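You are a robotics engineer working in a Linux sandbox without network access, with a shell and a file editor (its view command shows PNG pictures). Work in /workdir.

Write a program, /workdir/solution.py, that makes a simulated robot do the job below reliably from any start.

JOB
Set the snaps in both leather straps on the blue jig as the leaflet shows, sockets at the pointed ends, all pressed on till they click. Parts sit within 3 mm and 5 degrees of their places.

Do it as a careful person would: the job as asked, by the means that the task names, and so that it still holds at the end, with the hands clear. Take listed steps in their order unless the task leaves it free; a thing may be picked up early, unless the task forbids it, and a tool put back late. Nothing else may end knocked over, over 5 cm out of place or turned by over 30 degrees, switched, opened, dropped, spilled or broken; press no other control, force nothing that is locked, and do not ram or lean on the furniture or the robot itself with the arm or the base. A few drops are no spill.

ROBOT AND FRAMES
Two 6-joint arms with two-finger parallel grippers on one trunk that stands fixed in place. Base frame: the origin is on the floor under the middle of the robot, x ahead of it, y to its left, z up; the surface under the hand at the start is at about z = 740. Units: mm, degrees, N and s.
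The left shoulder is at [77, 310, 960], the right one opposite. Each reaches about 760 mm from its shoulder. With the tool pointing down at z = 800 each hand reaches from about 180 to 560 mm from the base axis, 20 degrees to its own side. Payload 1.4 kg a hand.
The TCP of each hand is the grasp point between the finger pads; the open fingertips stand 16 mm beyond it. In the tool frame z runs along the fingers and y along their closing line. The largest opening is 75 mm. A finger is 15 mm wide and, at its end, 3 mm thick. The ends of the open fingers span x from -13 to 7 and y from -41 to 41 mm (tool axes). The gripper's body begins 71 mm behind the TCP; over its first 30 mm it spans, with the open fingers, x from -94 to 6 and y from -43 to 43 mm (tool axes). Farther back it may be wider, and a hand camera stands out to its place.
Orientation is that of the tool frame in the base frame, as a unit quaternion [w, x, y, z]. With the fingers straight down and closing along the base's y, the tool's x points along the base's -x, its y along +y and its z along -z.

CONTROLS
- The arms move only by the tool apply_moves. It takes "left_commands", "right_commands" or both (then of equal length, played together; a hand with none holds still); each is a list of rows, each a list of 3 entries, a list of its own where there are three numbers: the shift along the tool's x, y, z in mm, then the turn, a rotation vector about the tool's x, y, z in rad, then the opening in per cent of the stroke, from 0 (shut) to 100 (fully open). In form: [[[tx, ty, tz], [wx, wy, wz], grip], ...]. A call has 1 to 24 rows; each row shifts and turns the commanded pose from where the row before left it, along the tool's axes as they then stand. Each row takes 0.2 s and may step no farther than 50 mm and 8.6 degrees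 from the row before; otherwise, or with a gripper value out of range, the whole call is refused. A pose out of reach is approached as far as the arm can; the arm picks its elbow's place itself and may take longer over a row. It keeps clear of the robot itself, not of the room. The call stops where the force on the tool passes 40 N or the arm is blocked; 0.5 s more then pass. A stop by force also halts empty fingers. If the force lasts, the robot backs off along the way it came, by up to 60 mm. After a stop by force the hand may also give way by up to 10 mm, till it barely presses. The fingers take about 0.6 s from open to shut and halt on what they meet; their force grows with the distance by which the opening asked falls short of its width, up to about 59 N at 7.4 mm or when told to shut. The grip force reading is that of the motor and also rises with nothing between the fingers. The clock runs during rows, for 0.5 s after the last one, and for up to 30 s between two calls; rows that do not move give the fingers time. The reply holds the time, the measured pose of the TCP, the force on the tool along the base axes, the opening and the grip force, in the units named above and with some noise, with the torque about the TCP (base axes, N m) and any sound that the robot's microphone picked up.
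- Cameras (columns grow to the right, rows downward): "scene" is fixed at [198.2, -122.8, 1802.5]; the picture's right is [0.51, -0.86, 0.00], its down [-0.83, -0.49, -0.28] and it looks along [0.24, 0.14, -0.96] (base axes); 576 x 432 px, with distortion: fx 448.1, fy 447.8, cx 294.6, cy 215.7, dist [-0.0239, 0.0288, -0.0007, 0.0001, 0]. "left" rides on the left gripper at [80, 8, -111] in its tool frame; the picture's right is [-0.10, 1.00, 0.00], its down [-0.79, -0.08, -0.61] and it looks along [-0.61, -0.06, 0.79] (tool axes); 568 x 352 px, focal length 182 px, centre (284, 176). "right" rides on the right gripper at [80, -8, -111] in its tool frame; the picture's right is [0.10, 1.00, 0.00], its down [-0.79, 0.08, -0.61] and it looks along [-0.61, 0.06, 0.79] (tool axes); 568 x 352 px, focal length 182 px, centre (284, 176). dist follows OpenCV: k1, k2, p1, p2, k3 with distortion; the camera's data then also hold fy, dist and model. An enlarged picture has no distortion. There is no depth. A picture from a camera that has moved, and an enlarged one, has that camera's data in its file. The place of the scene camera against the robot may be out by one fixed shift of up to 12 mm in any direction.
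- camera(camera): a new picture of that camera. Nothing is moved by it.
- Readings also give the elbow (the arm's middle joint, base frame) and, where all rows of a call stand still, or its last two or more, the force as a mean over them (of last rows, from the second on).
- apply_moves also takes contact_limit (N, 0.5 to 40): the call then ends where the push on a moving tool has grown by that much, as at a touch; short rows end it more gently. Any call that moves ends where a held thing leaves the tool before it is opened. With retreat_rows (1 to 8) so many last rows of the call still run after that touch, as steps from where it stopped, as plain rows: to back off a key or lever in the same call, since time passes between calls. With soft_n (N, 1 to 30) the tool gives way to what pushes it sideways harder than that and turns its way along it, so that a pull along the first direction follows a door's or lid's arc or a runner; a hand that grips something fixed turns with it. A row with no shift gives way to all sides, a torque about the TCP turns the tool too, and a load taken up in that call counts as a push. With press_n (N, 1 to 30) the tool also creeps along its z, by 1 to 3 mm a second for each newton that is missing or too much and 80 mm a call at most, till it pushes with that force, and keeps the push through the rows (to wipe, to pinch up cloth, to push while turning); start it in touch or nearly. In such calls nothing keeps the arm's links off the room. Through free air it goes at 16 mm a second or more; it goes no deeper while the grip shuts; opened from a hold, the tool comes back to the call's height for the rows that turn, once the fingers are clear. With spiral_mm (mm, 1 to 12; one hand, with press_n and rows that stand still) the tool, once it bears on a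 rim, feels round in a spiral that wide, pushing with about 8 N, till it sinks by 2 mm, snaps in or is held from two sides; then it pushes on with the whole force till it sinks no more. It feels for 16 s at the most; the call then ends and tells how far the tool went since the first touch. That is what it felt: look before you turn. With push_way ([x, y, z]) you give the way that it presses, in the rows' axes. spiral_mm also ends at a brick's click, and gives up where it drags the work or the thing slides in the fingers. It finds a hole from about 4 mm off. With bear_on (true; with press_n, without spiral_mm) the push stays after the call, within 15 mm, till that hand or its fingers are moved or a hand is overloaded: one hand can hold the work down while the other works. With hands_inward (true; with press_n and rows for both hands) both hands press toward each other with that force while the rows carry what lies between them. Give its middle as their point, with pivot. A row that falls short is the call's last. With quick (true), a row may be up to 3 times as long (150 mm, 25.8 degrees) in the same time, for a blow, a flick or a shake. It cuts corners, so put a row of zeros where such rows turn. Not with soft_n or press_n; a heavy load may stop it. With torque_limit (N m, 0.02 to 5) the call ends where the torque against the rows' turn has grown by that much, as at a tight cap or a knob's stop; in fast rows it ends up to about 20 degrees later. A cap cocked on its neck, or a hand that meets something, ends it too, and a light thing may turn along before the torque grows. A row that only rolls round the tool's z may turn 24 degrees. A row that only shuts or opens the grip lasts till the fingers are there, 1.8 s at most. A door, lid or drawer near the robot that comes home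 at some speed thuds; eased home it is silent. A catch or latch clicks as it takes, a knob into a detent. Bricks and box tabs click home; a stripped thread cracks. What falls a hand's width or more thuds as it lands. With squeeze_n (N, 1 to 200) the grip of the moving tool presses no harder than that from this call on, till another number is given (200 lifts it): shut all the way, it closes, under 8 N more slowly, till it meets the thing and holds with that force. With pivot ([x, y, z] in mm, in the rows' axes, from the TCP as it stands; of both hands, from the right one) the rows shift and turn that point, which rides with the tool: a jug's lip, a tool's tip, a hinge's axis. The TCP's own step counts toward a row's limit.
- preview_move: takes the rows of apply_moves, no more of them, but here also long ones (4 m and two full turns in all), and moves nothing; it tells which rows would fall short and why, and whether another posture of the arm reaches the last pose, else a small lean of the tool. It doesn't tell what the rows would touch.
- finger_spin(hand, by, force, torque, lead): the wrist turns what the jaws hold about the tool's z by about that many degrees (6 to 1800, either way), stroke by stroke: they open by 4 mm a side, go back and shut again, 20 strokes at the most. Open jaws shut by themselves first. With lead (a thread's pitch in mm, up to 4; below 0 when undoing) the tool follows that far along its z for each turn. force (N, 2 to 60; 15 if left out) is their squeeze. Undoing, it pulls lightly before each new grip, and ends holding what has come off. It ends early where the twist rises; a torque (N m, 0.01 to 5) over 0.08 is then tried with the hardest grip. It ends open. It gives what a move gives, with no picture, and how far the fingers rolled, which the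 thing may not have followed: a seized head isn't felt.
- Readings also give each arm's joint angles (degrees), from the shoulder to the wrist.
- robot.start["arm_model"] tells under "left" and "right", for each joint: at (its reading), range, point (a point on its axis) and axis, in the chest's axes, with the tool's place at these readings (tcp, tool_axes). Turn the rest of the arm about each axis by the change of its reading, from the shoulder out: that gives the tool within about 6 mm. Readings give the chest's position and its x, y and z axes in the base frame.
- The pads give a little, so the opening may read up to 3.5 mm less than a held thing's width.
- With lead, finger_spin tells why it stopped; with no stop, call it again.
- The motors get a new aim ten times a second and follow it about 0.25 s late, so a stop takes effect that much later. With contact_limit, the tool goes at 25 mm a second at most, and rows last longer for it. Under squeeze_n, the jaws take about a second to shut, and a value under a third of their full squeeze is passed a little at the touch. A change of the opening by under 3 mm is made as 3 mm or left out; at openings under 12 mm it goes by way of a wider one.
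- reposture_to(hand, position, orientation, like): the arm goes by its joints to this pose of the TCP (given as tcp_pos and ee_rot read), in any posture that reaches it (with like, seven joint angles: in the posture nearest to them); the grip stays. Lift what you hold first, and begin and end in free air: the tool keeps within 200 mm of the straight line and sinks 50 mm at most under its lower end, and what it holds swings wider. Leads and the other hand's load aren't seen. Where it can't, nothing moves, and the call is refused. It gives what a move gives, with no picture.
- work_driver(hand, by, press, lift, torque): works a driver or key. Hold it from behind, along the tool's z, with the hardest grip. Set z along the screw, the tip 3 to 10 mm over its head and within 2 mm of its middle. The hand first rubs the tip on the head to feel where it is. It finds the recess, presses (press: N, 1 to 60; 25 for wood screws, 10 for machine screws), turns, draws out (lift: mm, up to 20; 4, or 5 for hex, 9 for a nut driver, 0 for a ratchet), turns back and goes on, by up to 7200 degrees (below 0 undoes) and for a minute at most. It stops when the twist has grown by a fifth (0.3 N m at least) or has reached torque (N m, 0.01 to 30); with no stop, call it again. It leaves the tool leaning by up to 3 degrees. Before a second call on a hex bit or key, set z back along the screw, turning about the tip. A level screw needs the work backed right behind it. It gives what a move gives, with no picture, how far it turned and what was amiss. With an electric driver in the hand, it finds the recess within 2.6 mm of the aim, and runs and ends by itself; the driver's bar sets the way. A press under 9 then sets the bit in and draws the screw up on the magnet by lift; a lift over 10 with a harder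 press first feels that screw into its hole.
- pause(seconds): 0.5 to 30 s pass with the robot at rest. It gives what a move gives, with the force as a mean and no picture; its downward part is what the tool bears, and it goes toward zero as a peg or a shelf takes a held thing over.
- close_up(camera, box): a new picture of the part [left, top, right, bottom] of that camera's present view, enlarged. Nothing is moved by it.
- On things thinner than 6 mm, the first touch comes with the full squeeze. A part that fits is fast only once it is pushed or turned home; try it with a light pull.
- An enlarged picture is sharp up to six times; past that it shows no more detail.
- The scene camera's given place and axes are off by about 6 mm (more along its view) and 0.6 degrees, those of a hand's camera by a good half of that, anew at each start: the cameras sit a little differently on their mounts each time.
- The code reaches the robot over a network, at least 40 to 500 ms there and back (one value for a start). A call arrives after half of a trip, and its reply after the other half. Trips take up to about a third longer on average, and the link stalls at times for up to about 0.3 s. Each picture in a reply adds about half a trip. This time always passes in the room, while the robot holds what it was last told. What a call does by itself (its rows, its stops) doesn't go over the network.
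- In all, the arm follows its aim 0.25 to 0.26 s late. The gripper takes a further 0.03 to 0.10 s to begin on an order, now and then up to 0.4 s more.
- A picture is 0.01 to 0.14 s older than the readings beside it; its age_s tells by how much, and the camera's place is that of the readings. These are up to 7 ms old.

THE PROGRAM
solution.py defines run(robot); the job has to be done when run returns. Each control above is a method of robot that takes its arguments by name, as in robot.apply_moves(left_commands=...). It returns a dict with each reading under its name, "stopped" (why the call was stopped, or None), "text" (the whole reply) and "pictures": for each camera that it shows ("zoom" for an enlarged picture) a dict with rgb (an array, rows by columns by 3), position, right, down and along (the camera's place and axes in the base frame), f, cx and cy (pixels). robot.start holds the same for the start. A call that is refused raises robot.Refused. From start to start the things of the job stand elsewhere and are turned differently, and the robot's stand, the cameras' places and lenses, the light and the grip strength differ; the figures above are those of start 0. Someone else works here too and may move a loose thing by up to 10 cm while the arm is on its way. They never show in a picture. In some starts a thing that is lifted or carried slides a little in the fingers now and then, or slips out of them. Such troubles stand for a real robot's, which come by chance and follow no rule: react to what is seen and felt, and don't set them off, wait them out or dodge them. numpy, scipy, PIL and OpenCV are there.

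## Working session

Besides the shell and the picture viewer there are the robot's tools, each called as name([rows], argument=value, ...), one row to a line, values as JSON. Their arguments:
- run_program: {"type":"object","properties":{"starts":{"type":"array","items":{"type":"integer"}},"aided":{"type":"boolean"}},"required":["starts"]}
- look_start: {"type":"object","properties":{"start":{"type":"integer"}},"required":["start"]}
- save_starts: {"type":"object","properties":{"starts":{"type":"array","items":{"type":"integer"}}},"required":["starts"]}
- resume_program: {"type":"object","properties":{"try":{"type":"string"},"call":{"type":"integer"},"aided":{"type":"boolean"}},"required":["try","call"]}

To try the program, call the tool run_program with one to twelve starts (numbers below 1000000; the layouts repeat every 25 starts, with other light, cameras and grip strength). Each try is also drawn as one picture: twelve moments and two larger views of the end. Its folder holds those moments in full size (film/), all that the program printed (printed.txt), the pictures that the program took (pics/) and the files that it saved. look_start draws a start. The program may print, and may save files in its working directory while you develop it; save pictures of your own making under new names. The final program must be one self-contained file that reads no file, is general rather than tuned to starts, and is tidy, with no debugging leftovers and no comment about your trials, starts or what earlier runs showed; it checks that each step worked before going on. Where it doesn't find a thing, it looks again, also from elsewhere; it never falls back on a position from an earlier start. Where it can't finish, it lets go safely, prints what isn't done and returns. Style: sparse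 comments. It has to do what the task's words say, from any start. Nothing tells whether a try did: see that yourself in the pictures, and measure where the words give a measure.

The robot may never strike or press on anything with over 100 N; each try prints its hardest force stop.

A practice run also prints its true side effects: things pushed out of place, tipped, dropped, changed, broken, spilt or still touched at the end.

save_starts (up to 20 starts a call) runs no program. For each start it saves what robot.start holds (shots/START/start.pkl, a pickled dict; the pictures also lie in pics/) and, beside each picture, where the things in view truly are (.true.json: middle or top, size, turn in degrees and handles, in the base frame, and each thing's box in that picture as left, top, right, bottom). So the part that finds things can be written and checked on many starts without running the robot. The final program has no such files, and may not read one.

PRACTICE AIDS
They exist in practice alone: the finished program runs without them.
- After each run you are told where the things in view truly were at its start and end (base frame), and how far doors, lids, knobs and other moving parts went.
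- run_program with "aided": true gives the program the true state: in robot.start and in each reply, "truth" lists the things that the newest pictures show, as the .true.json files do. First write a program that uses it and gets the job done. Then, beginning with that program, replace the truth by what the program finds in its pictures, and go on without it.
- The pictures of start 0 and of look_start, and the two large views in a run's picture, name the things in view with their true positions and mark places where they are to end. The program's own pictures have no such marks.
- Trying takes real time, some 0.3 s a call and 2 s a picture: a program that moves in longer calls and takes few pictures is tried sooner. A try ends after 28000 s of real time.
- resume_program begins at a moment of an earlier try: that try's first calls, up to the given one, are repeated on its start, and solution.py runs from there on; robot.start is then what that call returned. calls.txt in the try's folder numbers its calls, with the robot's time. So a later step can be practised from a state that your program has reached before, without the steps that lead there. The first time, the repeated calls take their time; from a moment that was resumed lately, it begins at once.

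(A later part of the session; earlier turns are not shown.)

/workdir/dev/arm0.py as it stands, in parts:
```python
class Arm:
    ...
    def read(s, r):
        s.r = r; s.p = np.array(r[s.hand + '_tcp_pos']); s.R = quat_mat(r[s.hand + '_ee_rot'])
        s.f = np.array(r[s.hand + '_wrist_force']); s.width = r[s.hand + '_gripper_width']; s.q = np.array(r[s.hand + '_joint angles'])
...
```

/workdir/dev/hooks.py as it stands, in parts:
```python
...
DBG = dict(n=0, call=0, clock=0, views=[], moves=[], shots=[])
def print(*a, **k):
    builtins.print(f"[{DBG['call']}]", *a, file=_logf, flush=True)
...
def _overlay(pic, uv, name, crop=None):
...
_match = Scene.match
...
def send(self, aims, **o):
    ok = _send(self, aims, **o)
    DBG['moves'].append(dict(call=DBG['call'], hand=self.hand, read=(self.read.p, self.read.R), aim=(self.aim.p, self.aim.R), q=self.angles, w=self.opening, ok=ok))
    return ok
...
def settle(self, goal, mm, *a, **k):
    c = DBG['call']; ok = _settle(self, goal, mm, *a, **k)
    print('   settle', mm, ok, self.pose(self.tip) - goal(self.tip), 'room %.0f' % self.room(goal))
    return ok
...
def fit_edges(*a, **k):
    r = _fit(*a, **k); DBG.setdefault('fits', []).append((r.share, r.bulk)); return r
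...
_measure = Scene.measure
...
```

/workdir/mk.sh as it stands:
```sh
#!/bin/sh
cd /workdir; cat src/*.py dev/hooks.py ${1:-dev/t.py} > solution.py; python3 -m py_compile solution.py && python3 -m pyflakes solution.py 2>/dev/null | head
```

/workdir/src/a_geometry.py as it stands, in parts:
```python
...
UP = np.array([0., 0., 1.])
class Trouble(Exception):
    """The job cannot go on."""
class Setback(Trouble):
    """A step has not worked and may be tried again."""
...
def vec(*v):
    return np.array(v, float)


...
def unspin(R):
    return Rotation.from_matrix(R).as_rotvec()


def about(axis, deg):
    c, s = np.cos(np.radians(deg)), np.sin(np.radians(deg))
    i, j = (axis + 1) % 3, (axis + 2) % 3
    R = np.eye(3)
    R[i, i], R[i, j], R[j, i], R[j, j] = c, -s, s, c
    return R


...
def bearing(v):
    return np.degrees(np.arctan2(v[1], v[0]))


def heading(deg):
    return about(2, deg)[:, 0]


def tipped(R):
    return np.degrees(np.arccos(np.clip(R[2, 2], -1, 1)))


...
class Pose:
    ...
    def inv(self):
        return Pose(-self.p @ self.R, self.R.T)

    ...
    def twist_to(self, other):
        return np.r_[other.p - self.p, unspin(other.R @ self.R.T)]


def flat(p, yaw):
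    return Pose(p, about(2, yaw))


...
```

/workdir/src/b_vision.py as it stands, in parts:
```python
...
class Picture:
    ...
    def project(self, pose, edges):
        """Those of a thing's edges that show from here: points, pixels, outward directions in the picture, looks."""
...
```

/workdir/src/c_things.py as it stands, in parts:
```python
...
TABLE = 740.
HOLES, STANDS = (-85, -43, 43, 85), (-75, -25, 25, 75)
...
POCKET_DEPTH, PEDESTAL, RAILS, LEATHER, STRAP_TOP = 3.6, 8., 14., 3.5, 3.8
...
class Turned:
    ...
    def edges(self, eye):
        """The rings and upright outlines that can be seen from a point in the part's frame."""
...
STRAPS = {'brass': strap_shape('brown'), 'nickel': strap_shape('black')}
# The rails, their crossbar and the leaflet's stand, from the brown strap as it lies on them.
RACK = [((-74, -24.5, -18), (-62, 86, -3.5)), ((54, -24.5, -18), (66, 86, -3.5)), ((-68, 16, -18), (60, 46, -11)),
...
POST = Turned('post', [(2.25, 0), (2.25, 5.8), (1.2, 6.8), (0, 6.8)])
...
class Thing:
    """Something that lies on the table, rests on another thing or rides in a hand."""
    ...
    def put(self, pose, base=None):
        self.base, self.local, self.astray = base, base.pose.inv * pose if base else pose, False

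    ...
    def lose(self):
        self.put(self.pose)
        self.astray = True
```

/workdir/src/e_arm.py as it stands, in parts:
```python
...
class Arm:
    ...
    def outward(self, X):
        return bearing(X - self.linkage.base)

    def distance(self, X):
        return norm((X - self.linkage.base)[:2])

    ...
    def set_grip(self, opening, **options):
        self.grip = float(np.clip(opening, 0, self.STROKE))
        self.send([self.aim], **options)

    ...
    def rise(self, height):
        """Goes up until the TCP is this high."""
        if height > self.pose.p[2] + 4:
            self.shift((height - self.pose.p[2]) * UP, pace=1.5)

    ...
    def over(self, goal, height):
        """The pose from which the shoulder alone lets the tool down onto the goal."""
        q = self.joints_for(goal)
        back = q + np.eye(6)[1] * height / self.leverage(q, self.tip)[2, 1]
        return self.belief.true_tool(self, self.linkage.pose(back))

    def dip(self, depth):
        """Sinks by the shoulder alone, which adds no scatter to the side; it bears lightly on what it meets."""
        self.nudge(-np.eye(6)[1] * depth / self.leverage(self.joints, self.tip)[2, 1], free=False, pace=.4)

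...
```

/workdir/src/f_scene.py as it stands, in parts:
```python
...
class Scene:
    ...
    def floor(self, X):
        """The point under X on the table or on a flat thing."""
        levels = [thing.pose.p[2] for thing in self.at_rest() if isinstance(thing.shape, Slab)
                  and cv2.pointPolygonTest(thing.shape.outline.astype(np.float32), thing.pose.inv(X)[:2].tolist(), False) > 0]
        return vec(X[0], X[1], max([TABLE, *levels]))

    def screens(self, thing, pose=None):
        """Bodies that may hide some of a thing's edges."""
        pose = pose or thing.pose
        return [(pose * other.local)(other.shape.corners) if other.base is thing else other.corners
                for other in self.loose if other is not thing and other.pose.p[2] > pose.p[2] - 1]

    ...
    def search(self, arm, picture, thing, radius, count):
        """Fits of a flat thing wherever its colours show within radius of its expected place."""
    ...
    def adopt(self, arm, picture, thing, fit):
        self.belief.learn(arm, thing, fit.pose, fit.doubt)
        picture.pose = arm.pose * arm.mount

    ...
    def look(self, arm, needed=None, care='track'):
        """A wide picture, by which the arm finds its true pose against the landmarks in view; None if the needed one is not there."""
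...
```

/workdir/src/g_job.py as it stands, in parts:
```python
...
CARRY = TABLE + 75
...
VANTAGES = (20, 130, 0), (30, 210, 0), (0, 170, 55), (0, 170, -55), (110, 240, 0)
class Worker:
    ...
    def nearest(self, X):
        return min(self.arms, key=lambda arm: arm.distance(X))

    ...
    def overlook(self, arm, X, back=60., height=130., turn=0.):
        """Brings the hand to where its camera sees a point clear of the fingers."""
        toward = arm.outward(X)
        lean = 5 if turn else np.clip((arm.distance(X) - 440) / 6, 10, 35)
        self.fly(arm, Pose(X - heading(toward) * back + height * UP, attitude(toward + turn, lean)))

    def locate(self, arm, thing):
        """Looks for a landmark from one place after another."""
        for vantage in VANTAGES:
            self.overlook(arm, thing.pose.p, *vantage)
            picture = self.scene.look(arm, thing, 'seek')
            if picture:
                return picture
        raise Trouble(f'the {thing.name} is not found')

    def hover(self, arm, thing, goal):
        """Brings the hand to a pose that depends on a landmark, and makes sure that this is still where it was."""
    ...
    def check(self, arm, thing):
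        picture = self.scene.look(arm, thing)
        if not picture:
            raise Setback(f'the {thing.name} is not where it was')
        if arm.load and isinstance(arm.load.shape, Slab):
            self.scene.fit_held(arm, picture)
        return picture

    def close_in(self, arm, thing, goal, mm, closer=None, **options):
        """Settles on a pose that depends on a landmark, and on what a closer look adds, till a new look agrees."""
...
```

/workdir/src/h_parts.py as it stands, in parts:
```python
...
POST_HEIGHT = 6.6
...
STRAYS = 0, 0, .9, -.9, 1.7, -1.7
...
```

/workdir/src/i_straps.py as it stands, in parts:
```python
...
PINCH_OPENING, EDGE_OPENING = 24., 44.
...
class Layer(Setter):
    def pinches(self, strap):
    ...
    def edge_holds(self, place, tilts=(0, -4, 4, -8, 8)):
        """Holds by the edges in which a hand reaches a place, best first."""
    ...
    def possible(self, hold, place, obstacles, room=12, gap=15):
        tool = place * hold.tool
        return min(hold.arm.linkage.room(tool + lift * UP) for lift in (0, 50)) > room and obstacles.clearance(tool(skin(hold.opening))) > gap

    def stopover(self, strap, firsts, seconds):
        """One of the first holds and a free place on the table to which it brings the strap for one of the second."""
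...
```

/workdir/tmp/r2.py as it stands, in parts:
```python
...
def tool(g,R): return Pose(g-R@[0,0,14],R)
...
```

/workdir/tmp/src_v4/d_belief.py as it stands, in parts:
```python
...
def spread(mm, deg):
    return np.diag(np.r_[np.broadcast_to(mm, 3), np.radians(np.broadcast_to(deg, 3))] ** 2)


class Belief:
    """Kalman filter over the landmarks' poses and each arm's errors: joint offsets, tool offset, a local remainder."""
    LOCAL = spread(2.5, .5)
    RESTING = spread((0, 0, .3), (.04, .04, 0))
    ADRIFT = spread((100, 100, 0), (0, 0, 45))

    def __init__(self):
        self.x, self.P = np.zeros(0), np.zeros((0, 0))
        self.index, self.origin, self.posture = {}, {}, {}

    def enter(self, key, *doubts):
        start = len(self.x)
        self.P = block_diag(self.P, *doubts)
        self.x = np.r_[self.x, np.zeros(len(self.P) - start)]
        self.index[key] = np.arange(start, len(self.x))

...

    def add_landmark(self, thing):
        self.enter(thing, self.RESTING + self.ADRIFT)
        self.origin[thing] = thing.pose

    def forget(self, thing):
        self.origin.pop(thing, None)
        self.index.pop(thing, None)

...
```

```bash
cd /workdir && cat src/i_straps.py src/j_run.py dev/hooks.py dev/t.py dev/replay.py dev/lib.py dev/show.py
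```

```text
# ---------------------------------------------------------------- the straps

PINCH_OPENING, EDGE_OPENING = 24., 44.
# A way to hold a strap: the tool's pose in the strap's frame, and how the strap is tipped when it is set down.
Hold = namedtuple('Hold', 'arm tool opening tilt')


def pinch(along, flip, lean, cant):
    """In a strap's frame, on its rails: the open hand with one finger under the near edge and one above."""
    R = attitude(flip, lean, cant * np.cos(np.radians(flip)))
    up = R[:, 1] * np.sign(R[2, 1])
    lowest = min((R @ [x, 0, 16])[2] for x in (-5, 7)) - up[2] * (PINCH_OPENING / 2 + 3)
    p = vec(along - (R @ [0, 0, 10])[0], 0, 3 - RAILS - LEATHER - lowest)
    p[1] = ((vec(along, -16, -LEATHER) - p) @ up + PINCH_OPENING / 2 - 2) / up[1]
    return Pose(p, R)


def edge_grip(along, flip, lean):
    """In a strap's frame, on the table: the fingertips on either side of it."""
    R = attitude(flip, lean)
    return Pose(vec(along, 0, -LEATHER) - R @ [6 * np.sign(lean), 0, 16], R)


class Layer(Setter):
    def pinches(self, strap):
        obstacles, points, plans = self.scene.obstacles(strap), skin(PINCH_OPENING), []
        for along, flip, lean, cant in product((-95, -40, -20, 0, 20, 35, 88), (0, 180), range(-20, 31, 10), (45, 50, 55)):
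            tool = pinch(along, flip, lean, cant)
            for arm in self.arms:
                room = arm.linkage.room(strap.pose * tool)
                if room > 5:
                    merit = min(room / 3, obstacles.clearance((strap.pose * tool)(points)), 7) - abs(along) / 100 - abs(lean) / 50
                    plans.append((merit, Hold(arm, tool, PINCH_OPENING, cant - 90)))
        return ranked(plans)

    def edge_holds(self, place, tilts=(0, -4, 4, -8, 8)):
        """Holds by the edges in which a hand reaches a place, best first."""
        plans = []
        for along, flip, lean, tilt in product((-64, -20, 0, 15, 64), (0, 180), range(-20, 36, 5), tilts):
            tool = edge_grip(along, flip, lean)
            for arm in self.arms:
                pose = place * Pose(15 * UP, about(0, tilt)) * tool
                room, stretch = arm.linkage.room(pose), arm.linkage.solve(pose)[1]
                if room > 5:
                    cost = abs(along + 10 * np.cos(np.radians(flip))) / 30 + abs(lean - 8) / 12 + abs(tilt) / 4
                    plans.append((min(room, 15) / 3 + min(stretch, 50) / 9 - cost, Hold(arm, tool, EDGE_OPENING, tilt)))
        return ranked(plans)

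    def possible(self, hold, place, obstacles, room=12, gap=15):
        tool = place * hold.tool
        return min(hold.arm.linkage.room(tool + lift * UP) for lift in (0, 50)) > room and obstacles.clearance(tool(skin(hold.opening))) > gap

    def stopover(self, strap, firsts, seconds):
        """One of the first holds and a free place on the table to which it brings the strap for one of the second."""
        obstacles, body = self.scene.obstacles(strap), vec(*product(np.linspace(-125, 108, 16), (-16, 16), [0]))
        places = [flat((x, y, TABLE + LEATHER), yaw) for x, y, yaw in product(range(240, 481, 20), range(-280, 281, 35), range(0, 360, 15))]
        places = [place for place in places if place(body)[:, 0].min() > 215 and obstacles.clearance(place(body)) > 28]
        for first, second in product(firsts[:40:4], seconds[:24:4]):
            holds = first._replace(tool=first.tool + RAILS * UP * (first.opening == PINCH_OPENING)), second
            for place in ranked((min(hold.arm.linkage.room(place * hold.tool + 25 * UP) for hold in holds), place) for place in places)[:30]:
                if all(self.possible(hold, place, obstacles) for hold in holds):
                    return first, place
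        raise Trouble(f'there is no way to bring the {strap.name} to the jig')

    def take_from_rails(self, strap, hold):
        scene, arm = self.scene, hold.arm
        arm.grip = PINCH_OPENING
        back = vec(0, -np.cos(np.radians(hold.tilt)), -np.sin(np.radians(hold.tilt)))
        goal = lambda standoff=0: strap.pose * (hold.tool + back * standoff)
        self.hover(arm, strap, lambda: goal(40) + 35 * UP)
        for standoff in (32, 16):
            self.close_in(arm, strap, lambda: goal(standoff), 2, deg=2)
        self.close_in(arm, strap, goal, 1.5, deg=2)
        print('pinch at', arm.pose.p - goal().p, np.degrees(goal().twist_to(arm.pose)[3:]))
        level, arm.grip = strap.pose, 0
        arm.send([arm.aim + k * (8 * UP - 2 * level.R[:, 1]) for k in (.3, .6, 1, 1.3, 1.6)], squeeze_n=200)
        arm.set_grip(0)
        arm.rise(arm.pose.p[2] + 30)
        print('pinched', arm.opening)
        if not 1.2 < arm.opening < 6:
            arm.set_grip(PINCH_OPENING)
            raise Setback(f'the {strap.name} is not between the fingers')
        edge = hold.tool.p + back * ((vec(0, -16, -LEATHER / 2) - hold.tool.p) @ back)
        scene.belief.forget(strap)
        strap.put(arm.pose * hold.tool.inv * Pose((0, *edge[1:]), about(0, hold.tilt)) * Pose((0, 16, LEATHER / 2)), arm)
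        arm.load = strap

    def take_by_edges(self, strap, hold):
        scene, arm = self.scene, hold.arm
        arm.grip = EDGE_OPENING
        goal = lambda: strap.pose * hold.tool
        self.hover(arm, strap, lambda: goal() + 70 * UP)
        self.close_in(arm, strap, lambda: goal() + 25 * UP, 3, deg=1.5)
        self.close_in(arm, strap, lambda: arm.over(goal(), 6), 1.5, deg=.8, slack=2)
        arm.dip(10)
        self.check(arm, strap)
        print('edge at', arm.pose.p - goal().p, np.degrees(goal().twist_to(arm.pose)[3:]))
        arm.set_grip(0, squeeze_n=200)
        if abs(arm.opening - 30.5) > 3:
            arm.set_grip(EDGE_OPENING)
            raise Setback(f'the {strap.name} is not between the fingers')
        scene.look(arm, strap)
        scene.belief.forget(strap)
        strap.put(strap.pose, arm)
        arm.load, before = strap, strap.local
        arm.rise(arm.pose.p[2] + 40)
        seen = scene.fit_held(arm, arm.picture())
        print('edge grip', arm.opening, seen, (before.inv * strap.local).p, np.degrees(unspin((before.inv * strap.local).R)))

    def let_go(self, arm, place):
        strap, arm.load = arm.load, None
        strap.put(place)
        self.scene.belief.add_landmark(strap)

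    def put_on_table(self, hold, place):
        arm, strap = hold.arm, hold.arm.load
        pinched, far = hold.opening == PINCH_OPENING, Pose((0, 16, -LEATHER))
        goal = place * far * Pose(R=about(0, hold.tilt)) * far.inv * strap.local.inv
        arm.rise(CARRY + 15)
        self.hover(arm, None, lambda: goal + 55 * UP)
        arm.settle(arm.over(goal, 12), 4, deg=(4, 1.5, 3))
        arm.dip(20)
        print('on table', arm.pose.p - goal.p)
        self.let_go(arm, place)
        arm.set_grip(16 if pinched else EDGE_OPENING)
        away = -place.R[:, 1] * pinched
        arm.send([arm.aim + (away * d + h * UP) for d, h in ((8, 6), (16, 11), (24, 16), (32, 22), (40, 32), (45, 60))])

    def lay(self, hold, seat):
        scene, jig, arm, strap = self.scene, self.scene.jig, hold.arm, hold.arm.load
        goal = lambda height: jig.pose * seat * Pose((POST_HEIGHT + LEATHER + height) * UP, about(0, hold.tilt)) * strap.local.inv
        ends = lambda: (jig.pose * seat).inv(strap.pose([[-85, 0, 0], [85, 0, 0]]))
        scene.fit_held(arm, self.hover(arm, jig, lambda: goal(45)))
        self.close_in(arm, jig, lambda: goal(18), 2.5, deg=(2, 1, 1))
        for _ in range(6):
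            self.close_in(arm, jig, lambda: arm.over(goal(0), 6), .65, deg=(2, .7, .4), slack=2)
            print(' strap over', ends().ravel())
            arm.dip(ends()[:, 2].mean() - 4)
            arm.shift(-6 * UP, free=False, pace=.4)
            self.check(arm, jig)
            print(' STRAP down', ends().ravel())
            if ends()[:, 2].max() < 7.5:
                break
            arm.shift((16 - ends()[:, 2].min()) * UP)
        else:
            raise Setback(f'the {strap.name} misses its posts')
        arm.load = None
        strap.put(jig.pose * seat, jig)
        arm.set_grip(40)
        arm.shift(25 * UP)
        if not self.lies_on(arm, strap):
            strap.put(strap.pose)
            strap.astray = True
            raise Setback(f'the {strap.name} does not lie on its posts')

    def lies_on(self, arm, strap):
        scene, ends = self.scene, vec([-85, 0, 0], [85, 0, 0])
        picture = scene.look(arm, scene.jig)
        for vantage in (*VANTAGES[:4], None):
            if picture:
                fit = fit_edges(picture, strap.shape.edges, strap.pose, spread((3, 3, .3), (.1, .1, 1)))
                print('LIES', fit.share, fit.bulk, ((strap.pose.inv * fit.pose)(ends) - ends).ravel())
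                if fit.bulk > .6 and norm(fit.pose(ends) - strap.pose(ends), axis=1).max() < 3:
                    return True
            if vantage:
                self.overlook(arm, strap.pose.p, *vantage)
                picture = scene.look(arm, scene.jig)
        return False

    def set_strap(self, strap, seat):
        scene, hold, place = self.scene, None, None
        for _ in range(10):
            try:
                if strap.base is None:
                    obstacles, layings = scene.obstacles(strap), self.edge_holds(scene.jig.pose * seat)
                    if norm(strap.pose.p - scene.rack([0, 32, 0])) < 90 and strap.pose.p[2] > TABLE + RAILS:
                        hold, place = self.stopover(strap, self.pinches(strap), layings)
                        print('plan', hold.arm.hand, hold.tilt, place.p, place.yaw)
                        self.take_from_rails(strap, hold)
                    else:
                        hold, place = next((hold for hold in layings if self.possible(hold, strap.pose, obstacles, 6, 3)), None), None
                        if not hold:
                            holds = [hold for hold in self.edge_holds(strap.pose, [0]) if self.possible(hold, strap.pose, obstacles, 6, 3)]
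                            hold, place = self.stopover(strap, holds, layings)
                        print('plan edges', hold.arm.hand, hold.tilt, hold.tool.p, place and place.p)
                        self.take_by_edges(strap, hold)
                if place:
                    self.put_on_table(hold, place)
                    self.locate(hold.arm, strap)
                else:
                    return self.lay(hold, seat)
            except Setback as setback:
                print('SETBACK', setback)
                if strap.astray:
                    raise Trouble(setback)
        raise Trouble(f'the {strap.name} does not get onto its posts')


# ---------------------------------------------------------------- the job

class Job(Layer):
    def steps(self):
        """What the leaflet shows, in its order."""
        caps = [(metal, CAP, (x, y, -POCKET_DEPTH)) for metal, y in ROWS.items() for x in HOLES]
        straps = [(metal, STRAPS[metal], (0, y, STRAP_TOP)) for metal, y in ROWS.items()]
        tops = [(metal, SOCKET if x < 0 else STUD, (x, y, STRAP_TOP)) for metal, y in ROWS.items() for x in HOLES]
        return caps + straps + tops

    def do(self, metal, shape, seat):
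        scene, seat = self.scene, vec(*seat)
        if shape is STRAPS[metal]:
            return self.set_strap(scene.straps[metal], Pose(seat))
        spare = [part for part in scene.parts if part.metal == metal and part.shape is shape and part.base is not scene.jig]
        self.set_part(min(spare, key=lambda part: norm(part.pose.p - scene.jig.pose(seat))), seat)


# dev hooks
import builtins, os, pickle, time
np.set_printoptions(precision=2, suppress=True, linewidth=200)
_logf = open('log.txt', 'w'); os.makedirs('dbg', exist_ok=True)
DBG = dict(n=0, call=0, clock=0, views=[], moves=[], shots=[])
def print(*a, **k):
    builtins.print(f"[{DBG['call']}]", *a, file=_logf, flush=True)
class Spy:
    def __init__(s, r): s.r = r; s.start = r.start; s.Refused = r.Refused; DBG.setdefault('start', r.start)
    def __getattr__(s, name):
        def f(**k):
            r = getattr(s.r, name)(**k); DBG['call'] += 1; DBG['clock'] = r.get('clock', DBG['clock'])
            DBG.setdefault('replies', {})[DBG['call']] = (name, k, {a: ({c: {x: y for x, y in p.items() if x != 'rgb'} for c, p in b.items()} if a == 'pictures' else b) for a, b in r.items()})
            odd = [l for l in r['text'].split('\n') if l and not l.startswith(('left_', 'right_', 'chest', 'clock', 'stops so far')) and 'joints allow' not in l]
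            if odd and not r.get('pictures'): print('  >>', name, odd)
            return r
        return f
def _overlay(pic, uv, name, crop=None):
    k = 2 if crop else 1.5
    im = cv2.resize((255 * (np.clip(pic.rgb[..., ::-1], 0, 255) / 255.) ** .7).astype(np.uint8), None, fx=k, fy=k, interpolation=cv2.INTER_CUBIC)
    for u in uv:
        if abs(u).max() < 3000: cv2.circle(im, tuple(int(round(((x + .5) * k - .5) * 16)) for x in u), 10, (0, 0, 255) if crop else (0, 255, 0), -1, cv2.LINE_AA, 4)
    if crop and len(uv):
        c = np.clip((uv.mean(0) * k).astype(int), 190, np.array(im.shape[1::-1]) - 190); im = im[c[1] - 190:c[1] + 190, c[0] - 190:c[0] + 190].copy()
    cv2.putText(im, name, (3, 12), 0, .45, (0, 255, 255), 1)
    cv2.imwrite(f"dbg/{DBG['call']:04d}_{DBG['n'] % 100:02d}_{name.split()[0]}.jpg", im); DBG['n'] += 1
_match = Scene.match
def match(self, picture, part, pose, reach, *a, **k):
    uv, score = _match(self, picture, part, pose, reach, *a, **k)
    pts = picture.project(pose, part.shape.edges(pose.inv(picture.pose.p)))[1]
    d = (uv - picture.pixel(pose.p)) if uv is not None else np.zeros(2)
    _overlay(picture, pts + d, f"{part.shape.name} {DBG['call']} {score:.2f} {d / picture.scale(pose.p)}", True)
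    DBG['shots'].append(dict(call=DBG['call'], name=part.name, held=isinstance(part.base, Arm), pose=(pose.p, pose.R), cam=(picture.pose.p, picture.pose.R), f=picture.f, c=picture.centre, uv=uv, score=score))
    return uv, score
Scene.match = match
_register = Scene.register
def register(self, arm, picture, thing, care):
    before = arm.pose.inv * thing.pose; DBG['fits'] = []
    ok = _register(self, arm, picture, thing, care)
    after = arm.pose.inv * thing.pose
    d = (thing.pose * before.inv).twist_to(thing.pose * after.inv)
    if care != 'aside' or ok: print('   reg', arm.hand[0], thing.name, care, ok, ' '.join('%.2f/%.2f' % f for f in DBG['fits']), np.r_[d[:3], np.degrees(d[3:])])
    if ok: DBG['views'].append(dict(call=DBG['call'], hand=arm.hand, thing=thing.name, read=(arm.read.p, arm.read.R), aim=(arm.aim.p, arm.aim.R), rel=(after.p, after.R), pose=(thing.pose.p, thing.pose.R), mount=(arm.mount.p, arm.mount.R), w=arm.opening, care=care))
    if care != 'aside' and not ok: _overlay(picture, picture.project(thing.pose, thing.shape.edges)[1], f"FAIL{thing.name} {DBG['call']}")
    return ok
Scene.register = register
_send = Arm.send
def send(self, aims, **o):
    ok = _send(self, aims, **o)
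    DBG['moves'].append(dict(call=DBG['call'], hand=self.hand, read=(self.read.p, self.read.R), aim=(self.aim.p, self.aim.R), q=self.angles, w=self.opening, ok=ok))
    return ok
Arm.send = send
_nudge = Arm.nudge
def nudge(self, turn, **o):
    q = self.angles; _nudge(self, turn, **o)
    DBG.setdefault('nudges', []).append((DBG['call'], self.hand, q, turn, self.angles - q, o))
Arm.nudge = nudge
_settle = Arm.settle
def settle(self, goal, mm, *a, **k):
    c = DBG['call']; ok = _settle(self, goal, mm, *a, **k)
    print('   settle', mm, ok, self.pose(self.tip) - goal(self.tip), 'room %.0f' % self.room(goal))
    return ok
Arm.settle = settle
def dump(extra=None):
    pickle.dump(dict(DBG, extra=extra), open('log.pkl', 'wb'))
_fit = fit_edges
def fit_edges(*a, **k):
    r = _fit(*a, **k); DBG.setdefault('fits', []).append((r.share, r.bulk)); return r
_fit_held = Scene.fit_held
def fit_held(self, arm, picture):
    b = arm.load.local; ok = _fit_held(self, arm, picture); s = arm.load
    print('   held', ok, (b.inv * s.local).p, np.degrees(unspin((b.inv * s.local).R)))
    DBG['views'].append(dict(call=DBG['call'], hand=arm.hand, thing=s.name, held=True, rel=(s.local.p, s.local.R), mount=(arm.mount.p, arm.mount.R), w=arm.opening, care='held'))
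    _overlay(picture, picture.project(s.pose, s.shape.edges)[1], f"held {DBG['call']} %.2f/%.2f" % DBG['fits'][-1])
    return ok
Scene.fit_held = fit_held
def _named():
    d = {k: v for k, v in globals().items() if isinstance(v, (Slab, Turned)) or isinstance(v, type) and v.__module__ == Pose.__module__}
    d.update({'strap ' + k: v for k, v in STRAPS.items()}); return d
def checkpoint(job, label=''):
    names = {id(v): k for k, v in _named().items()}
    class P(pickle.Pickler):
        def persistent_id(s, o): return 'robot' if isinstance(o, Spy) else names.get(id(o))
    P(open(f"ck_{DBG['call']}.pkl", 'wb')).dump((job, DBG['call'])); print('CHECKPOINT', label, DBG['clock'])
def restore(path, robot):
    d = dict(_named(), robot=Spy(robot))
    class U(pickle.Unpickler):
        def persistent_load(s, k): return d[k]
    job, DBG['call'] = U(open(path, 'rb')).load(); return job
_measure = Scene.measure
def measure(self, picture, part, depth, tilt):
    b = part.pose; slide = _measure(self, picture, part, depth, tilt); w = b.twist_to(part.pose); T = about(2, -bearing(b.p - picture.pose.p))
    print('   measure', part.name, 'slide %.1f' % slide, T @ w[:3], 'tilt %.1f' % np.degrees(T @ w[3:])[1], 'bulk %.2f' % DBG['fits'][-1][1])
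    return slide
Scene.measure = measure
def finish(job, first=0):
    import traceback
    try:
        if first is None:
            job.survey(); first = 0
            print([(t.name, t.pose.p, round(t.pose.yaw, 1)) for t in job.scene.landmarks]); checkpoint(job, 'step 0')
        for i, step in list(enumerate(job.steps()))[first:]:
            print('====', i, step[0], step[1].name, step[2], DBG['clock'])
            job.do(*step); checkpoint(job, f'step {i + 1}')
        job.park(job.active); builtins.print('ALL DONE')
    except Exception:
        print(traceback.format_exc()); builtins.print('FAILED', DBG['call'], traceback.format_exc().split('\n')[-2])
        checkpoint(job, 'failed'); arm = job.active or job.arms[0]
        arm.robot.pause(seconds=2)
        for c in (arm.hand, 'scene'):
            for t in arm.robot.camera(camera=c).get('truth') or []: print('TRUTH', c, t['name'], t['centre'], t['yaw'], t.get('tilt'))
    finally:
        dump()
def run(robot):
    finish(Job(Spy(robot)), None)
import sys,os; sys.path.insert(0,'/workdir/dev')
exec(open('/workdir/dev/lib.py').read())
os.makedirs('/workdir/tmp/rp',exist_ok=True); os.system('rm -rf /workdir/tmp/rp/dbg'); os.chdir('/workdir/tmp/rp')
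exec(open('/workdir/dev/hooks.py').read()); exec(open('/workdir/dev/t.py').read())
class End(BaseException): pass
class Fake:
    Refused=Exception
    def __init__(s,run,until=10**9):
        s.run='/workdir/runs/'+run; s.D=pickle.load(open(s.run+'/log.pkl','rb')); s.start=s.D['start']; s.until=until
    def __getattr__(s,name):
        def f(**k):
            n=DBG['call']+1
            if n>s.until or n not in s.D['replies']: raise End()
            was,_,r=s.D['replies'][n]
            if was!=name: builtins.print('DIVERGED at',n,was,name); raise End()
            for p in r.get('pictures',{}).values():
                if name in ('camera','close_up'): p['rgb']=cv2.imread(picfile(s.run,n))[...,::-1].copy()
            return r
        return f
def replay(run,ck,step,until):
    fake=Fake(run,until); job=restore(f'{fake.run}/ck_{ck}.pkl',fake) if ck else Job(Spy(fake))
    try: finish(job,step)
    except End: pass
    return job
def truth(run,call):
    return {(t['name'],i):(t['centre'],t['yaw'],t.get('tilt')) for i,t in enumerate(pickle.load(open('/workdir/runs/'+run+'/log.pkl','rb'))['replies'][call][2].get('truth') or [])}
import sys,pickle,glob,json,time; sys.path.insert(0,'/workdir')
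from mont import mont
for _f in sorted(glob.glob('/workdir/src/*.py')): exec(compile(open(_f).read(),_f,'exec'))
np.set_printoptions(precision=2,suppress=True,linewidth=200)
def overlay(pic,items,scale=2,gamma=.7):
    im=cv2.resize((255*(np.clip(pic.rgb[...,::-1],0,255)/255.)**gamma).astype(np.uint8),None,fx=scale,fy=scale,interpolation=cv2.INTER_CUBIC)
    for uv,col in items:
        for u in np.atleast_2d(uv):
            if abs(u).max()<3000: cv2.circle(im,tuple(int(round(((x+.5)*scale-.5)*16)) for x in u),12,col,-1,cv2.LINE_AA,4)
    return im
def reading(S,h):
    w,x,y,z=S[h+'_ee_rot']; return Pose(S[h+'_tcp_pos'],Rotation.from_quat([x,y,z,w]).as_matrix())
_PF={}
def picfile(run,call):
    if run not in _PF:
        calls=[int(l.split()[0]) for l in open(run+'/calls.txt') if l.split() and l.split()[-1] in ('camera','close_up')]
        files=sorted([f for f in glob.glob(run+'/pics/*.png') if int(f.split('/')[-1].split('_')[0])>0],key=lambda f:int(f.split('/')[-1].split('_')[0]))
        _PF[run]=dict(zip(calls[::-1],files[::-1]))
    return _PF[run][call]
def loadpic(run,call,pose,screens=()):
    f=picfile(run,call)
    c=json.load(open(f[:-4]+'.json')); c['rgb']=cv2.imread(f)[...,::-1].copy(); return Picture(c,pose,screens)
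def plot(series,name='tmp/a.png',W=1700,H=190):
    ims=[]
    for title,curves in series:
        im=np.full((H,W,3),255,np.uint8); X=np.concatenate([c[0] for c in curves]); Y=np.concatenate([c[1] for c in curves])
        x0,x1,y0,y1=X.min(),X.max(),min(Y.min(),0),max(Y.max(),0); f=lambda x,y:(int(40+(x-x0)/(x1-x0+1e-9)*(W-50)),int(H-10-(y-y0)/(y1-y0+1e-9)*(H-20)))
        cv2.line(im,f(x0,0),f(x1,0),(160,160,160))
        for y in (y0,y1): cv2.putText(im,'%.2f'%y,(0,f(x0,y)[1]+4),0,.38,(0,0,0))
        for x in np.linspace(x0,x1,11): cv2.putText(im,'%.0f'%x,(f(x,0)[0]-8,H-1),0,.35,(0,0,0))
        for (x,y,*st),col in zip(curves,((200,0,0),(0,0,220),(0,150,0),(150,0,150))):
            P=[f(a,b) for a,b in zip(x,y)]
            if not st: cv2.polylines(im,[np.array(P,np.int32)],False,col,1,cv2.LINE_AA)
            for p in P: cv2.circle(im,p,2,col,-1)
        cv2.putText(im,title,(60,14),0,.45,(0,0,0)); ims.append(im)
    cv2.imwrite(name,np.vstack(ims))
def residuals(pic,pose,edges,screens=(),scale=3,gamma=.7,reach=3):
    X,uv,ac,st=pic.project(pose,edges); k=sample(pic.without(screens),uv,0)>0; uv,ac,st=uv[k],ac[k],st[k]
    gap,cl=nearest_edges(pic,uv,ac,st,reach); ok=(abs(gap)<.8)&(cl>.4)
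    im=overlay(pic,[(uv[ok],(0,255,0)),(uv[~ok&(cl>.4)],(0,0,255)),(uv[cl<=.4],(255,0,255))],scale,gamma)
    for u,g,a,c in zip(uv,gap,ac,cl):
        if c>.4: cv2.line(im,tuple(((u+.5)*scale-.5).round().astype(int).tolist()),tuple(((u+g*a*3+.5)*scale-.5).round().astype(int).tolist()),(0,255,255),1)
    return im
_LOG={}
def runlog(run):
    if run not in _LOG: _LOG[run]=pickle.load(open(run+'/log.pkl','rb'))
    return _LOG[run]
def camjson(run,call): return camera_pose(json.load(open(picfile(run,call)[:-4]+'.json')))
def view(run,call,thing='jig'):
    """picture in the thing's frame, from the nearest logged fit"""
    D=runlog(run); v=min((v for v in D['views'] if v['thing']==thing and not v.get('held')),key=lambda v:abs(v['call']-call))
    read=Pose(*v['read']); rm=read.inv*camjson(run,v['call']); now=camjson(run,call)*rm.inv
    tool=(read*Pose(*v['rel'])).inv*now
    return loadpic(run,call,tool*Pose(*v['mount']),[tool(b) for b in gripper(v['w'])])
STRAP_SCREENS=[Pose((0,y,3.8))(STRAPS[m].corners) for m,y in ROWS.items()]
import sys; sys.path.insert(0,'/workdir/dev')
exec(open('/workdir/dev/lib.py').read())
run='runs/'+sys.argv[1]; cols=int(sys.argv[2]); sc=float(sys.argv[3]); ims=[]
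for c in sys.argv[4:]:
    im=cv2.imread(picfile(run,int(c))); im=(255*(im/255.)**.8).astype(np.uint8); cv2.putText(im,c,(3,14),0,.5,(0,255,255)); ims.append(im)
mont(ims,'tmp/a.png',cols,sc)
```

```bash
cd /workdir && python3 - <<'EOF'
import re
def sub(path, old, new, n=1):
    s=open(path).read(); assert s.count(old)>=1, (path, old); open(path,'w').write(s.replace(old,new) if n==0 else s.replace(old,new,n))

sub('src/d_belief.py', "    ADRIFT = spread(", "    LEANING = spread((0, 0, 8), (5, 5, 0))\n    ADRIFT = spread(")
sub('src/d_belief.py', """    def add_landmark(self, thing):
        self.enter(thing, self.RESTING + self.ADRIFT)""", """    def add_landmark(self, thing, level=True):
        self.enter(thing, self.ADRIFT + (self.RESTING if level else self.LEANING))""")
sub('src/f_scene.py', "if other is not thing and other.pose.p[2] > pose.p[2] - 1]", "if other is not thing and not other.astray and other.pose.p[2] > pose.p[2] - 1]")
sub('src/f_scene.py', """    def fit_held(self, arm, picture):""", '''    def retrieve(self, arm, picture, strap):
        """Looks for a lost strap, which may lie on other things, and makes it a landmark again."""
        shape, last, fits = strap.shape, strap.pose, []
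        for level in TABLE + LEATHER + vec(0, RAILS, 26):
            guess = Thing(shape, flat((*last.p[:2], level), last.yaw))
            doubt = self.belief.doubt(arm, guess) + Belief.ADRIFT + Belief.LEANING
            for start in [guess.pose, *(found.pose for found in self.search(arm, picture, guess, 160, 2))]:
                fit = fit_edges(picture, shape.edges, start, doubt, self.screens(strap, start), slack=5)
                if all(norm(fit.pose.p - other.pose.p) > 20 for other in self.straps.values() if other is not strap):
                    fits.append(fit)
        best = max(fits, key=lambda fit: fit.share + fit.bulk, default=None)
        print(' retrieve', best and (best.share, best.bulk, best.pose(STRAP_ENDS).ravel(), tipped(best.pose.R)))
        if not best or best.share < .45:
            return False
        level = abs(best.pose(STRAP_ENDS)[:, 2] - TABLE - LEATHER).max() < 5
        strap.put(flat((*best.pose.p[:2], TABLE + LEATHER), best.pose.yaw) if level else best.pose)
        self.belief.add_landmark(strap, level)
        self.adopt(arm, picture, strap, self.fit(arm, picture, strap, best.pose))
        return True

    def fit_held(self, arm, picture):''')
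sub('src/c_things.py', "# The rails, their crossbar", "STRAP_ENDS = vec([HOLES[0], 0, 0], [HOLES[-1], 0, 0])\n# The rails, their crossbar")
sub('src/g_job.py', """        raise Trouble(f'the {thing.name} is not found')
""", """        if thing in self.scene.loose:
            self.scene.belief.forget(thing)
            thing.lose()
            raise Setback(f'the {thing.name} is not where it was')
        raise Trouble(f'the {thing.name} is not found')
""")

s=open('src/i_straps.py').read()
s=s.replace("PINCH_OPENING, EDGE_OPENING = 24., 44.","PINCH_OPENING, EDGE_OPENING, TIGHT_OPENING = 24., 52., 41.")
i=s.index("    def take_from_rails")
s=s[:i]+'''    def plan(self, strap, seat):
        """How to take a strap from where it lies, and where to set it down for another hold if that one does not serve."""
        scene = self.scene
        obstacles, layings = scene.obstacles(strap), self.edge_holds(scene.jig.pose * seat)
        if norm(strap.pose.p - scene.rack([0, 32, 0])) < 110 and strap.pose(STRAP_ENDS)[:, 2].min() > TABLE + RAILS:
            return self.stopover(strap, self.pinches(strap), layings)

        def usable(holds):
            holds = (hold._replace(opening=opening) for opening in (EDGE_OPENING, TIGHT_OPENING) for hold in holds)
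            return (hold for hold in holds if self.possible(hold, strap.pose + 4 * UP, obstacles, 6, 1))

        for hold in usable(layings):
            return hold, None
        return self.stopover(strap, list(usable(self.edge_holds(strap.pose, [0]))), layings)

    def find_strap(self, strap):
        scene, last = self.scene, strap.pose.p
        for shift, vantage in [*product([0], VANTAGES), *product(120 * vec(*map(heading, range(0, 360, 90))), VANTAGES[1:2])]:
            ground = scene.floor(last + shift)
            arm = self.active if self.active.distance(ground) < 480 else self.nearest(ground)
            self.overlook(arm, ground, *vantage)
            if scene.retrieve(arm, scene.look(arm), strap):
                return
        raise Trouble(f'the {strap.name} is lost')

    def take_from_rails(self, strap, hold):
        arm = hold.arm
        arm.grip = PINCH_OPENING
        back = vec(0, -np.cos(np.radians(hold.tilt)), -np.sin(np.radians(hold.tilt)))
        goal = lambda standoff=0: strap.pose * (hold.tool + back * standoff)
        self.hover(arm, strap, lambda: goal(40) + 35 * UP)
        for standoff in (32, 16):
            self.close_in(arm, strap, lambda: goal(standoff), 2, deg=2)
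        self.close_in(arm, strap, goal, 1.5, deg=2)
        print('pinch at', arm.pose.p - goal().p, np.degrees(goal().twist_to(arm.pose)[3:]))
        arm.grip = 0
        arm.send([arm.aim + k * (8 * UP - 2 * strap.pose.R[:, 1]) for k in (.3, .6, 1, 1.3, 1.6)], squeeze_n=200)
        arm.set_grip(0)
        print('pinched', arm.opening)
        if not 1.2 < arm.opening < 6:
            arm.set_grip(PINCH_OPENING)
            arm.shift(strap.pose.R @ back * 30)
            raise Setback(f'the {strap.name} is not between the fingers')
        edge = hold.tool.p + back * ((vec(0, -16, -LEATHER / 2) - hold.tool.p) @ back)
        arm.hold(strap, arm.pose * hold.tool.inv * Pose((0, *edge[1:]), about(0, hold.tilt)) * Pose((0, 16, LEATHER / 2)))
        arm.rise(arm.pose.p[2] + 30)

    def take_by_edges(self, strap, hold):
        scene, arm = self.scene, hold.arm
        arm.grip = hold.opening
        goal = lambda: strap.pose * hold.tool
        self.hover(arm, strap, lambda: goal() + 70 * UP)
        self.close_in(arm, strap, lambda: goal() + 25 * UP, 3, deg=1.5)
        self.close_in(arm, strap, lambda: arm.over(goal(), 6), 1.5, deg=.8, slack=2)
        arm.dip(10)
        self.check(arm, strap)
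        print('edge at', strap.pose.inv(arm.pose.p) - hold.tool.p, np.degrees(goal().twist_to(arm.pose)[3:]))
        arm.set_grip(0, squeeze_n=200)
        if abs(arm.opening - 30.5) > 3:
            arm.set_grip(hold.opening)
            raise Setback(f'the {strap.name} is not between the fingers')
        scene.look(arm, strap)
        arm.hold(strap, strap.pose)
        before = strap.local
        arm.shift(14 * UP, pace=.4)
        arm.rise(arm.pose.p[2] + 30)
        seen = scene.fit_held(arm, arm.picture())
        print('edge grip', arm.opening, seen, (before.inv * strap.local).p, np.degrees(unspin((before.inv * strap.local).R)))

    def put_on_table(self, hold, place):
        arm, strap = hold.arm, hold.arm.load
        pinched, far = hold.opening == PINCH_OPENING, Pose((0, 16, -LEATHER))
        goal = place * far * Pose(R=about(0, hold.tilt)) * far.inv * strap.local.inv
        arm.rise(CARRY + 15)
        self.hover(arm, None, lambda: goal + 55 * UP)
        arm.settle(arm.over(goal, 12), 4, deg=(4, 1.5, 3))
        arm.dip(20)
        print('on table', arm.pose.p - goal.p)
        arm.load = None
        strap.put(place)
        strap.lose()
        arm.set_grip(16 if pinched else hold.opening)
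        away = -place.R[:, 1] * pinched
        arm.send([arm.aim + (away * d + h * UP) for d, h in ((8, 6), (16, 11), (24, 16), (32, 22), (40, 32), (45, 60))])

    def lay(self, hold, seat):
        scene, jig, arm, strap = self.scene, self.scene.jig, hold.arm, hold.arm.load
        goal = lambda height: jig.pose * seat * Pose((POST_HEIGHT + LEATHER + height) * UP, about(0, hold.tilt)) * strap.local.inv
        heights = lambda: (jig.pose * seat).inv(strap.pose(STRAP_ENDS))[:, 2]
        scene.fit_held(arm, self.hover(arm, jig, lambda: goal(45)))
        self.close_in(arm, jig, lambda: goal(18), 2.5, deg=(2, 1, 1))
        for stray in STRAYS:
            lead = stray * heading(arm.outward(arm.pose.p))
            self.close_in(arm, jig, lambda: arm.over(goal(0) + lead, 6), .65, deg=(2, .7, .4), slack=2)
            print(' strap over', (jig.pose * seat).inv(strap.pose(STRAP_ENDS)).ravel())
            arm.dip(heights().mean() - 4)
            arm.shift(-6 * UP, free=False, pace=.4)
            self.check(arm, jig)
            print(' STRAP down', (jig.pose * seat).inv(strap.pose(STRAP_ENDS)).ravel())
            if heights().max() < 7.5:
                break
            arm.shift((16 - heights().min()) * UP)
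        else:
            raise Setback(f'the {strap.name} misses its posts')
        arm.load = None
        strap.put(jig.pose * seat, jig)
        arm.set_grip(40)
        arm.shift(25 * UP)
        if not self.lies_on(arm, strap):
            strap.lose()
            raise Setback(f'the {strap.name} does not lie on its posts')

    def lies_on(self, arm, strap):
        """Whether the strap is seen where it is taken to lie on the jig."""
        for vantage in (None, *VANTAGES[:4]):
            if vantage:
                self.overlook(arm, strap.pose.p, *vantage)
            picture = self.scene.look(arm, self.scene.jig)
            if picture:
                fit = fit_edges(picture, strap.shape.edges, strap.pose, spread((3, 3, .3), (.1, .1, 1)))
                print('LIES', fit.share, fit.bulk, ((strap.pose.inv * fit.pose)(STRAP_ENDS) - STRAP_ENDS).ravel())
                if fit.bulk > .6 and norm(fit.pose(STRAP_ENDS) - strap.pose(STRAP_ENDS), axis=1).max() < 3:
                    return True
        return False

    def set_strap(self, strap, seat):
        scene, reason = self.scene, f'the {strap.name} does not get to the jig'
        for _ in range(12):
            try:
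                if strap.astray:
                    self.find_strap(strap)
                    if norm((scene.jig.pose * seat).inv(strap.pose(STRAP_ENDS)) - STRAP_ENDS, axis=1).max() < 3:
                        scene.belief.forget(strap)
                        return strap.put(scene.jig.pose * seat, scene.jig)
                if strap.base is None:
                    hold, place = self.plan(strap, seat)
                    print('plan', hold.arm.hand, hold.opening, hold.tilt, hold.tool.p, place and (place.p, place.yaw))
                    (self.take_from_rails if hold.opening == PINCH_OPENING else self.take_by_edges)(strap, hold)
                if not place:
                    return self.lay(hold, seat)
                self.put_on_table(hold, place)
            except Setback as setback:
                print('SETBACK', setback)
                reason = setback
                if strap.base in self.arms and not place:
                    place = self.stopover(strap, [hold], self.edge_holds(scene.jig.pose * seat))[1]
                    hold = hold._replace(tilt=0)
        raise Trouble(reason)
'''
open('src/i_straps.py','w').write(s)

s=open('dev/hooks.py').read()
a=s.index("_match = Scene.match"); b=s.index("_register = Scene.register")
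s=s[:a]+'''_match = Scene.match
def match(self, picture, part, poses, reach, *a, **k):
    r = _match(self, picture, part, poses, reach, *a, **k)
    if len(poses) == 1 and part.shape is POST or len(poses) > 100:
        score, pose = max(r, key=lambda m: m[0])
        _overlay(picture, picture.project(pose, part.shape.edges(pose.inv(picture.pose.p)))[1], f"{part.shape.name} {DBG['call']} {score:.2f} {pose.p - poses[0].p}", True)
    if len(poses) == 1: DBG['score'] = r[0][0]
    return r
Scene.match = match
_update = Scene.update
def update(self, picture, part, reach=4.):
    try: _update(self, picture, part, reach)
    except Setback:
        _overlay(picture, picture.project(part.pose, part.shape.edges(part.pose.inv(picture.pose.p)))[1], f"FAIL{part.shape.name} {DBG['call']} {DBG['score']:.2f}", True); raise
Scene.update = update
'''+s[b:]
a=s.index("_measure = Scene.measure")
s=s[:a]+'''_measure = Scene.measure
def measure(self, picture, part, depth, tilt=0.):
    b = part.pose; bulk = _measure(self, picture, part, depth, tilt); w = b.twist_to(part.pose); T = about(2, -bearing(b.p - picture.pose.p))
    print('   measure', part.name, T @ w[:3], 'tilt %.1f' % np.degrees(T @ w[3:])[1], 'score %.2f bulk %.2f' % (DBG['score'], bulk))
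    _overlay(picture, picture.project(part.pose, part.shape.edges(part.pose.inv(picture.pose.p)))[1], f"{part.shape.name} {DBG['call']} {DBG['score']:.2f} {bulk:.2f}", True)
    return bulk
Scene.measure = measure
_retrieve = Scene.retrieve
def retrieve(self, arm, picture, s):
    ok = _retrieve(self, arm, picture, s)
    _overlay(picture, picture.project(s.pose, s.shape.edges)[1], f"retrieve {DBG['call']} {ok}")
    return ok
Scene.retrieve = retrieve
'''
open('dev/hooks.py','w').write(s)
EOF
./mk.sh; ls runs | tail -12
```

```text
025_start3
026_start3
027_start10
027_start11
027_start13
027_start14
027_start16
027_start3
027_start4
027_start6
027_start8
027_start9
```

```bash
cd /workdir && python3 - <<'EOF'
s=open('src/i_straps.py').read()
i=s.index("    def set_strap")
s=s[:i]+'''    def set_strap(self, strap, seat):
        scene, reason, failures = self.scene, f'the {strap.name} does not get to the jig', 0
        for _ in range(14):
            try:
                if strap.astray:
                    self.find_strap(strap)
                    if norm((scene.jig.pose * seat).inv(strap.pose(STRAP_ENDS)) - STRAP_ENDS, axis=1).max() < 3:
                        scene.belief.forget(strap)
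                        return strap.put(scene.jig.pose * seat, scene.jig)
                if strap.base is None:
                    hold, place = self.plan(strap, seat)
                    print('plan', hold.arm.hand, hold.opening, hold.tilt, hold.tool.p, place and (place.p, place.yaw))
                    (self.take_from_rails if hold.opening == PINCH_OPENING else self.take_by_edges)(strap, hold)
                    failures = 0
                elif failures > 1 and not place:
                    hold, place = self.stopover(strap, [hold._replace(tilt=0)], self.edge_holds(scene.jig.pose * seat))
                if not place:
                    return self.lay(hold, seat)
                self.put_on_table(hold, place)
            except Setback as setback:
                print('SETBACK', setback)
                reason, failures = setback, failures + 1
        raise Trouble(reason)
'''
open('src/i_straps.py','w').write(s)
EOF
./mk.sh
```

```text
(no output)
```

run_program(starts=[16,4], aided=true)

```text
start 16: the program ran to its end; ended at 1508 s after 849 calls; force stops 2, the hardest at 40 N; side effects: none; picture: runs/028_start16/film.png
truly, at the start (base frame, mm): snap jig middle [499.0, -37.0, 751.0], turned 7.0 degrees; brass snap cap middle [515.0, 310.0, 767.0], turned -79.0 degrees; brass snap cap middle [524.0, 261.0, 767.0], turned -79.0 degrees; brass snap cap middle [534.0, 212.0, 767.0], turned -79.0 degrees; brass snap cap middle [543.0, 163.0, 767.0], turned -79.0 degrees; brown leather strap middle [676.0, 4.0, 756.0], turned -90.0 degrees; nickel snap cap middle [499.0, -176.0, 767.0], turned -115.0 degrees; nickel snap cap middle [478.0, -222.0, 767.0], turned -115.0 degrees; nickel snap cap middle [457.0, -267.0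, 767.0], turned -115.0 degrees; nickel snap cap middle [435.0, -312.0, 767.0], turned -115.0 degrees; black leather strap middle [740.0, 4.0, 756.0], turned -90.0 degrees; brass snap socket middle [585.0, 222.0, 763.0], turned -79.0 degrees; brass snap socket middle [566.0, 320.0, 763.0], turned -79.0 degrees; brass snap stud middle [594.0, 172.0, 764.0], turned -79.0 degrees; brass snap stud middle [575.0, 271.0, 764.0], turned -79.0 degrees; nickel snap socket middle [504.0, -289.0, 763.0], turned -115.0 degrees
truly, at the end (base frame, mm): snap jig middle [499.0, -37.0, 751.0], turned 7.0 degrees; brass snap cap middle [578.0, -2.0, 761.0], turned -100.0 degrees; brass snap cap middle [539.0, -7.0, 759.0], turned -106.0 degrees; brass snap cap middle [453.0, -20.0, 759.0], turned -97.0 degrees; brass snap cap middle [411.0, -24.0, 759.0], turned -104.0 degrees; brown leather strap middle [676.0, 4.0, 756.0], turned -90.0 degrees; nickel snap cap middle [499.0, -176.0, 767.0], turned -115.0 degrees; nickel snap cap middle [478.0, -222.0, 767.0], turned -115.0 degrees; nickel snap cap middle [457.0, -267.0, 767.0], turned -115.0 degrees; nickel snap cap middle [435.0, -312.0, 767.0], turned -115.0 degrees; black leather strap middle [740.0, 4.0, 756.0], turned -90.0 degrees; brass snap socket middle [585.0, 222.0, 763.0], turned -79.0 degrees; brass snap socket middle [566.0, 320.0, 763.0], turned -79.0 degrees; brass snap stud middle [594.0, 172.0, 764.0], turned -79.0 degrees; brass snap stud middle [575.0, 271.0, 764.0], turned -79.0 degrees; nickel snap socket middle [504.0, -289.0, 763.0], turned -115.0 degrees
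FAILED 846 <run_path>.Trouble: the brass cap is not where it was

start 4: the program ran to its end; ended at 532 s after 363 calls; force stops 0; side effects: none; picture: runs/028_start4/film.png
truly, at the start (base frame, mm): snap jig middle [425.0, 28.0, 751.0], turned 11.0 degrees; brass snap cap middle [423.0, 439.0, 767.0], turned -80.0 degrees; brass snap cap middle [431.0, 390.0, 767.0], turned -80.0 degrees; brass snap cap middle [440.0, 340.0, 767.0], turned -80.0 degrees; brass snap cap middle [448.0, 291.0, 767.0], turned -80.0 degrees; brown leather strap middle [622.0, 92.0, 756.0], turned -93.0 degrees; nickel snap cap middle [562.0, -168.0, 767.0], turned -79.0 degrees; nickel snap cap middle [572.0, -217.0, 767.0], turned -79.0 degrees; nickel snap cap middle [581.0, -266.0, 767.0], turned -79.0 degrees; nickel snap cap middle [591.0, -315.0, 767.0], turned -79.0 degrees; black leather strap middle [686.0, 88.0, 756.0], turned -93.0 degrees; brass snap socket middle [491.0, 349.0, 763.0], turned -80.0 degrees; brass snap socket middle [474.0, 448.0, 763.0], turned -80.0 degrees; brass snap stud middle [499.0, 300.0, 764.0], turned -80.0 degrees; brass snap stud middle [482.0, 398.0, 764.0], turned -80.0 degrees; nickel snap socket middle [632.0, -256.0, 763.0], turned -79.0 degrees
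truly, at the end (base frame, mm): snap jig middle [425.0, 28.0, 751.0], turned 11.0 degrees; brass snap cap middle [504.0, 68.0, 759.0], turned -129.0 degrees; brass snap cap middle [462.0, 60.0, 759.0], turned -127.0 degrees; brass snap cap middle [378.0, 44.0, 759.0], turned -124.0 degrees; brass snap cap middle [337.0, 36.0, 759.0], turned -109.0 degrees; brown leather strap middle [358.0, 228.0, 742.0], turned -30.0 degrees; nickel snap cap middle [348.0, -18.0, 759.0], turned -52.0 degrees; nickel snap cap middle [388.0, -10.0, 759.0], turned -40.0 degrees; nickel snap cap middle [473.0, 6.0, 759.0], turned -47.0 degrees; nickel snap cap middle [515.0, 14.0, 759.0], turned -42.0 degrees; black leather strap middle [686.0, 88.0, 756.0], turned -93.0 degrees; brass snap socket middle [491.0, 349.0, 763.0], turned -80.0 degrees; brass snap socket middle [474.0, 448.0, 763.0], turned -80.0 degrees; brass snap stud middle [499.0, 300.0, 764.0], turned -80.0 degrees; brass snap stud middle [482.0, 398.0, 764.0], turned -80.0 degrees; nickel snap socket middle [632.0, -256.0, 763.0], turned -79.0 degrees
FAILED 360 ValueError: generator already executing
```

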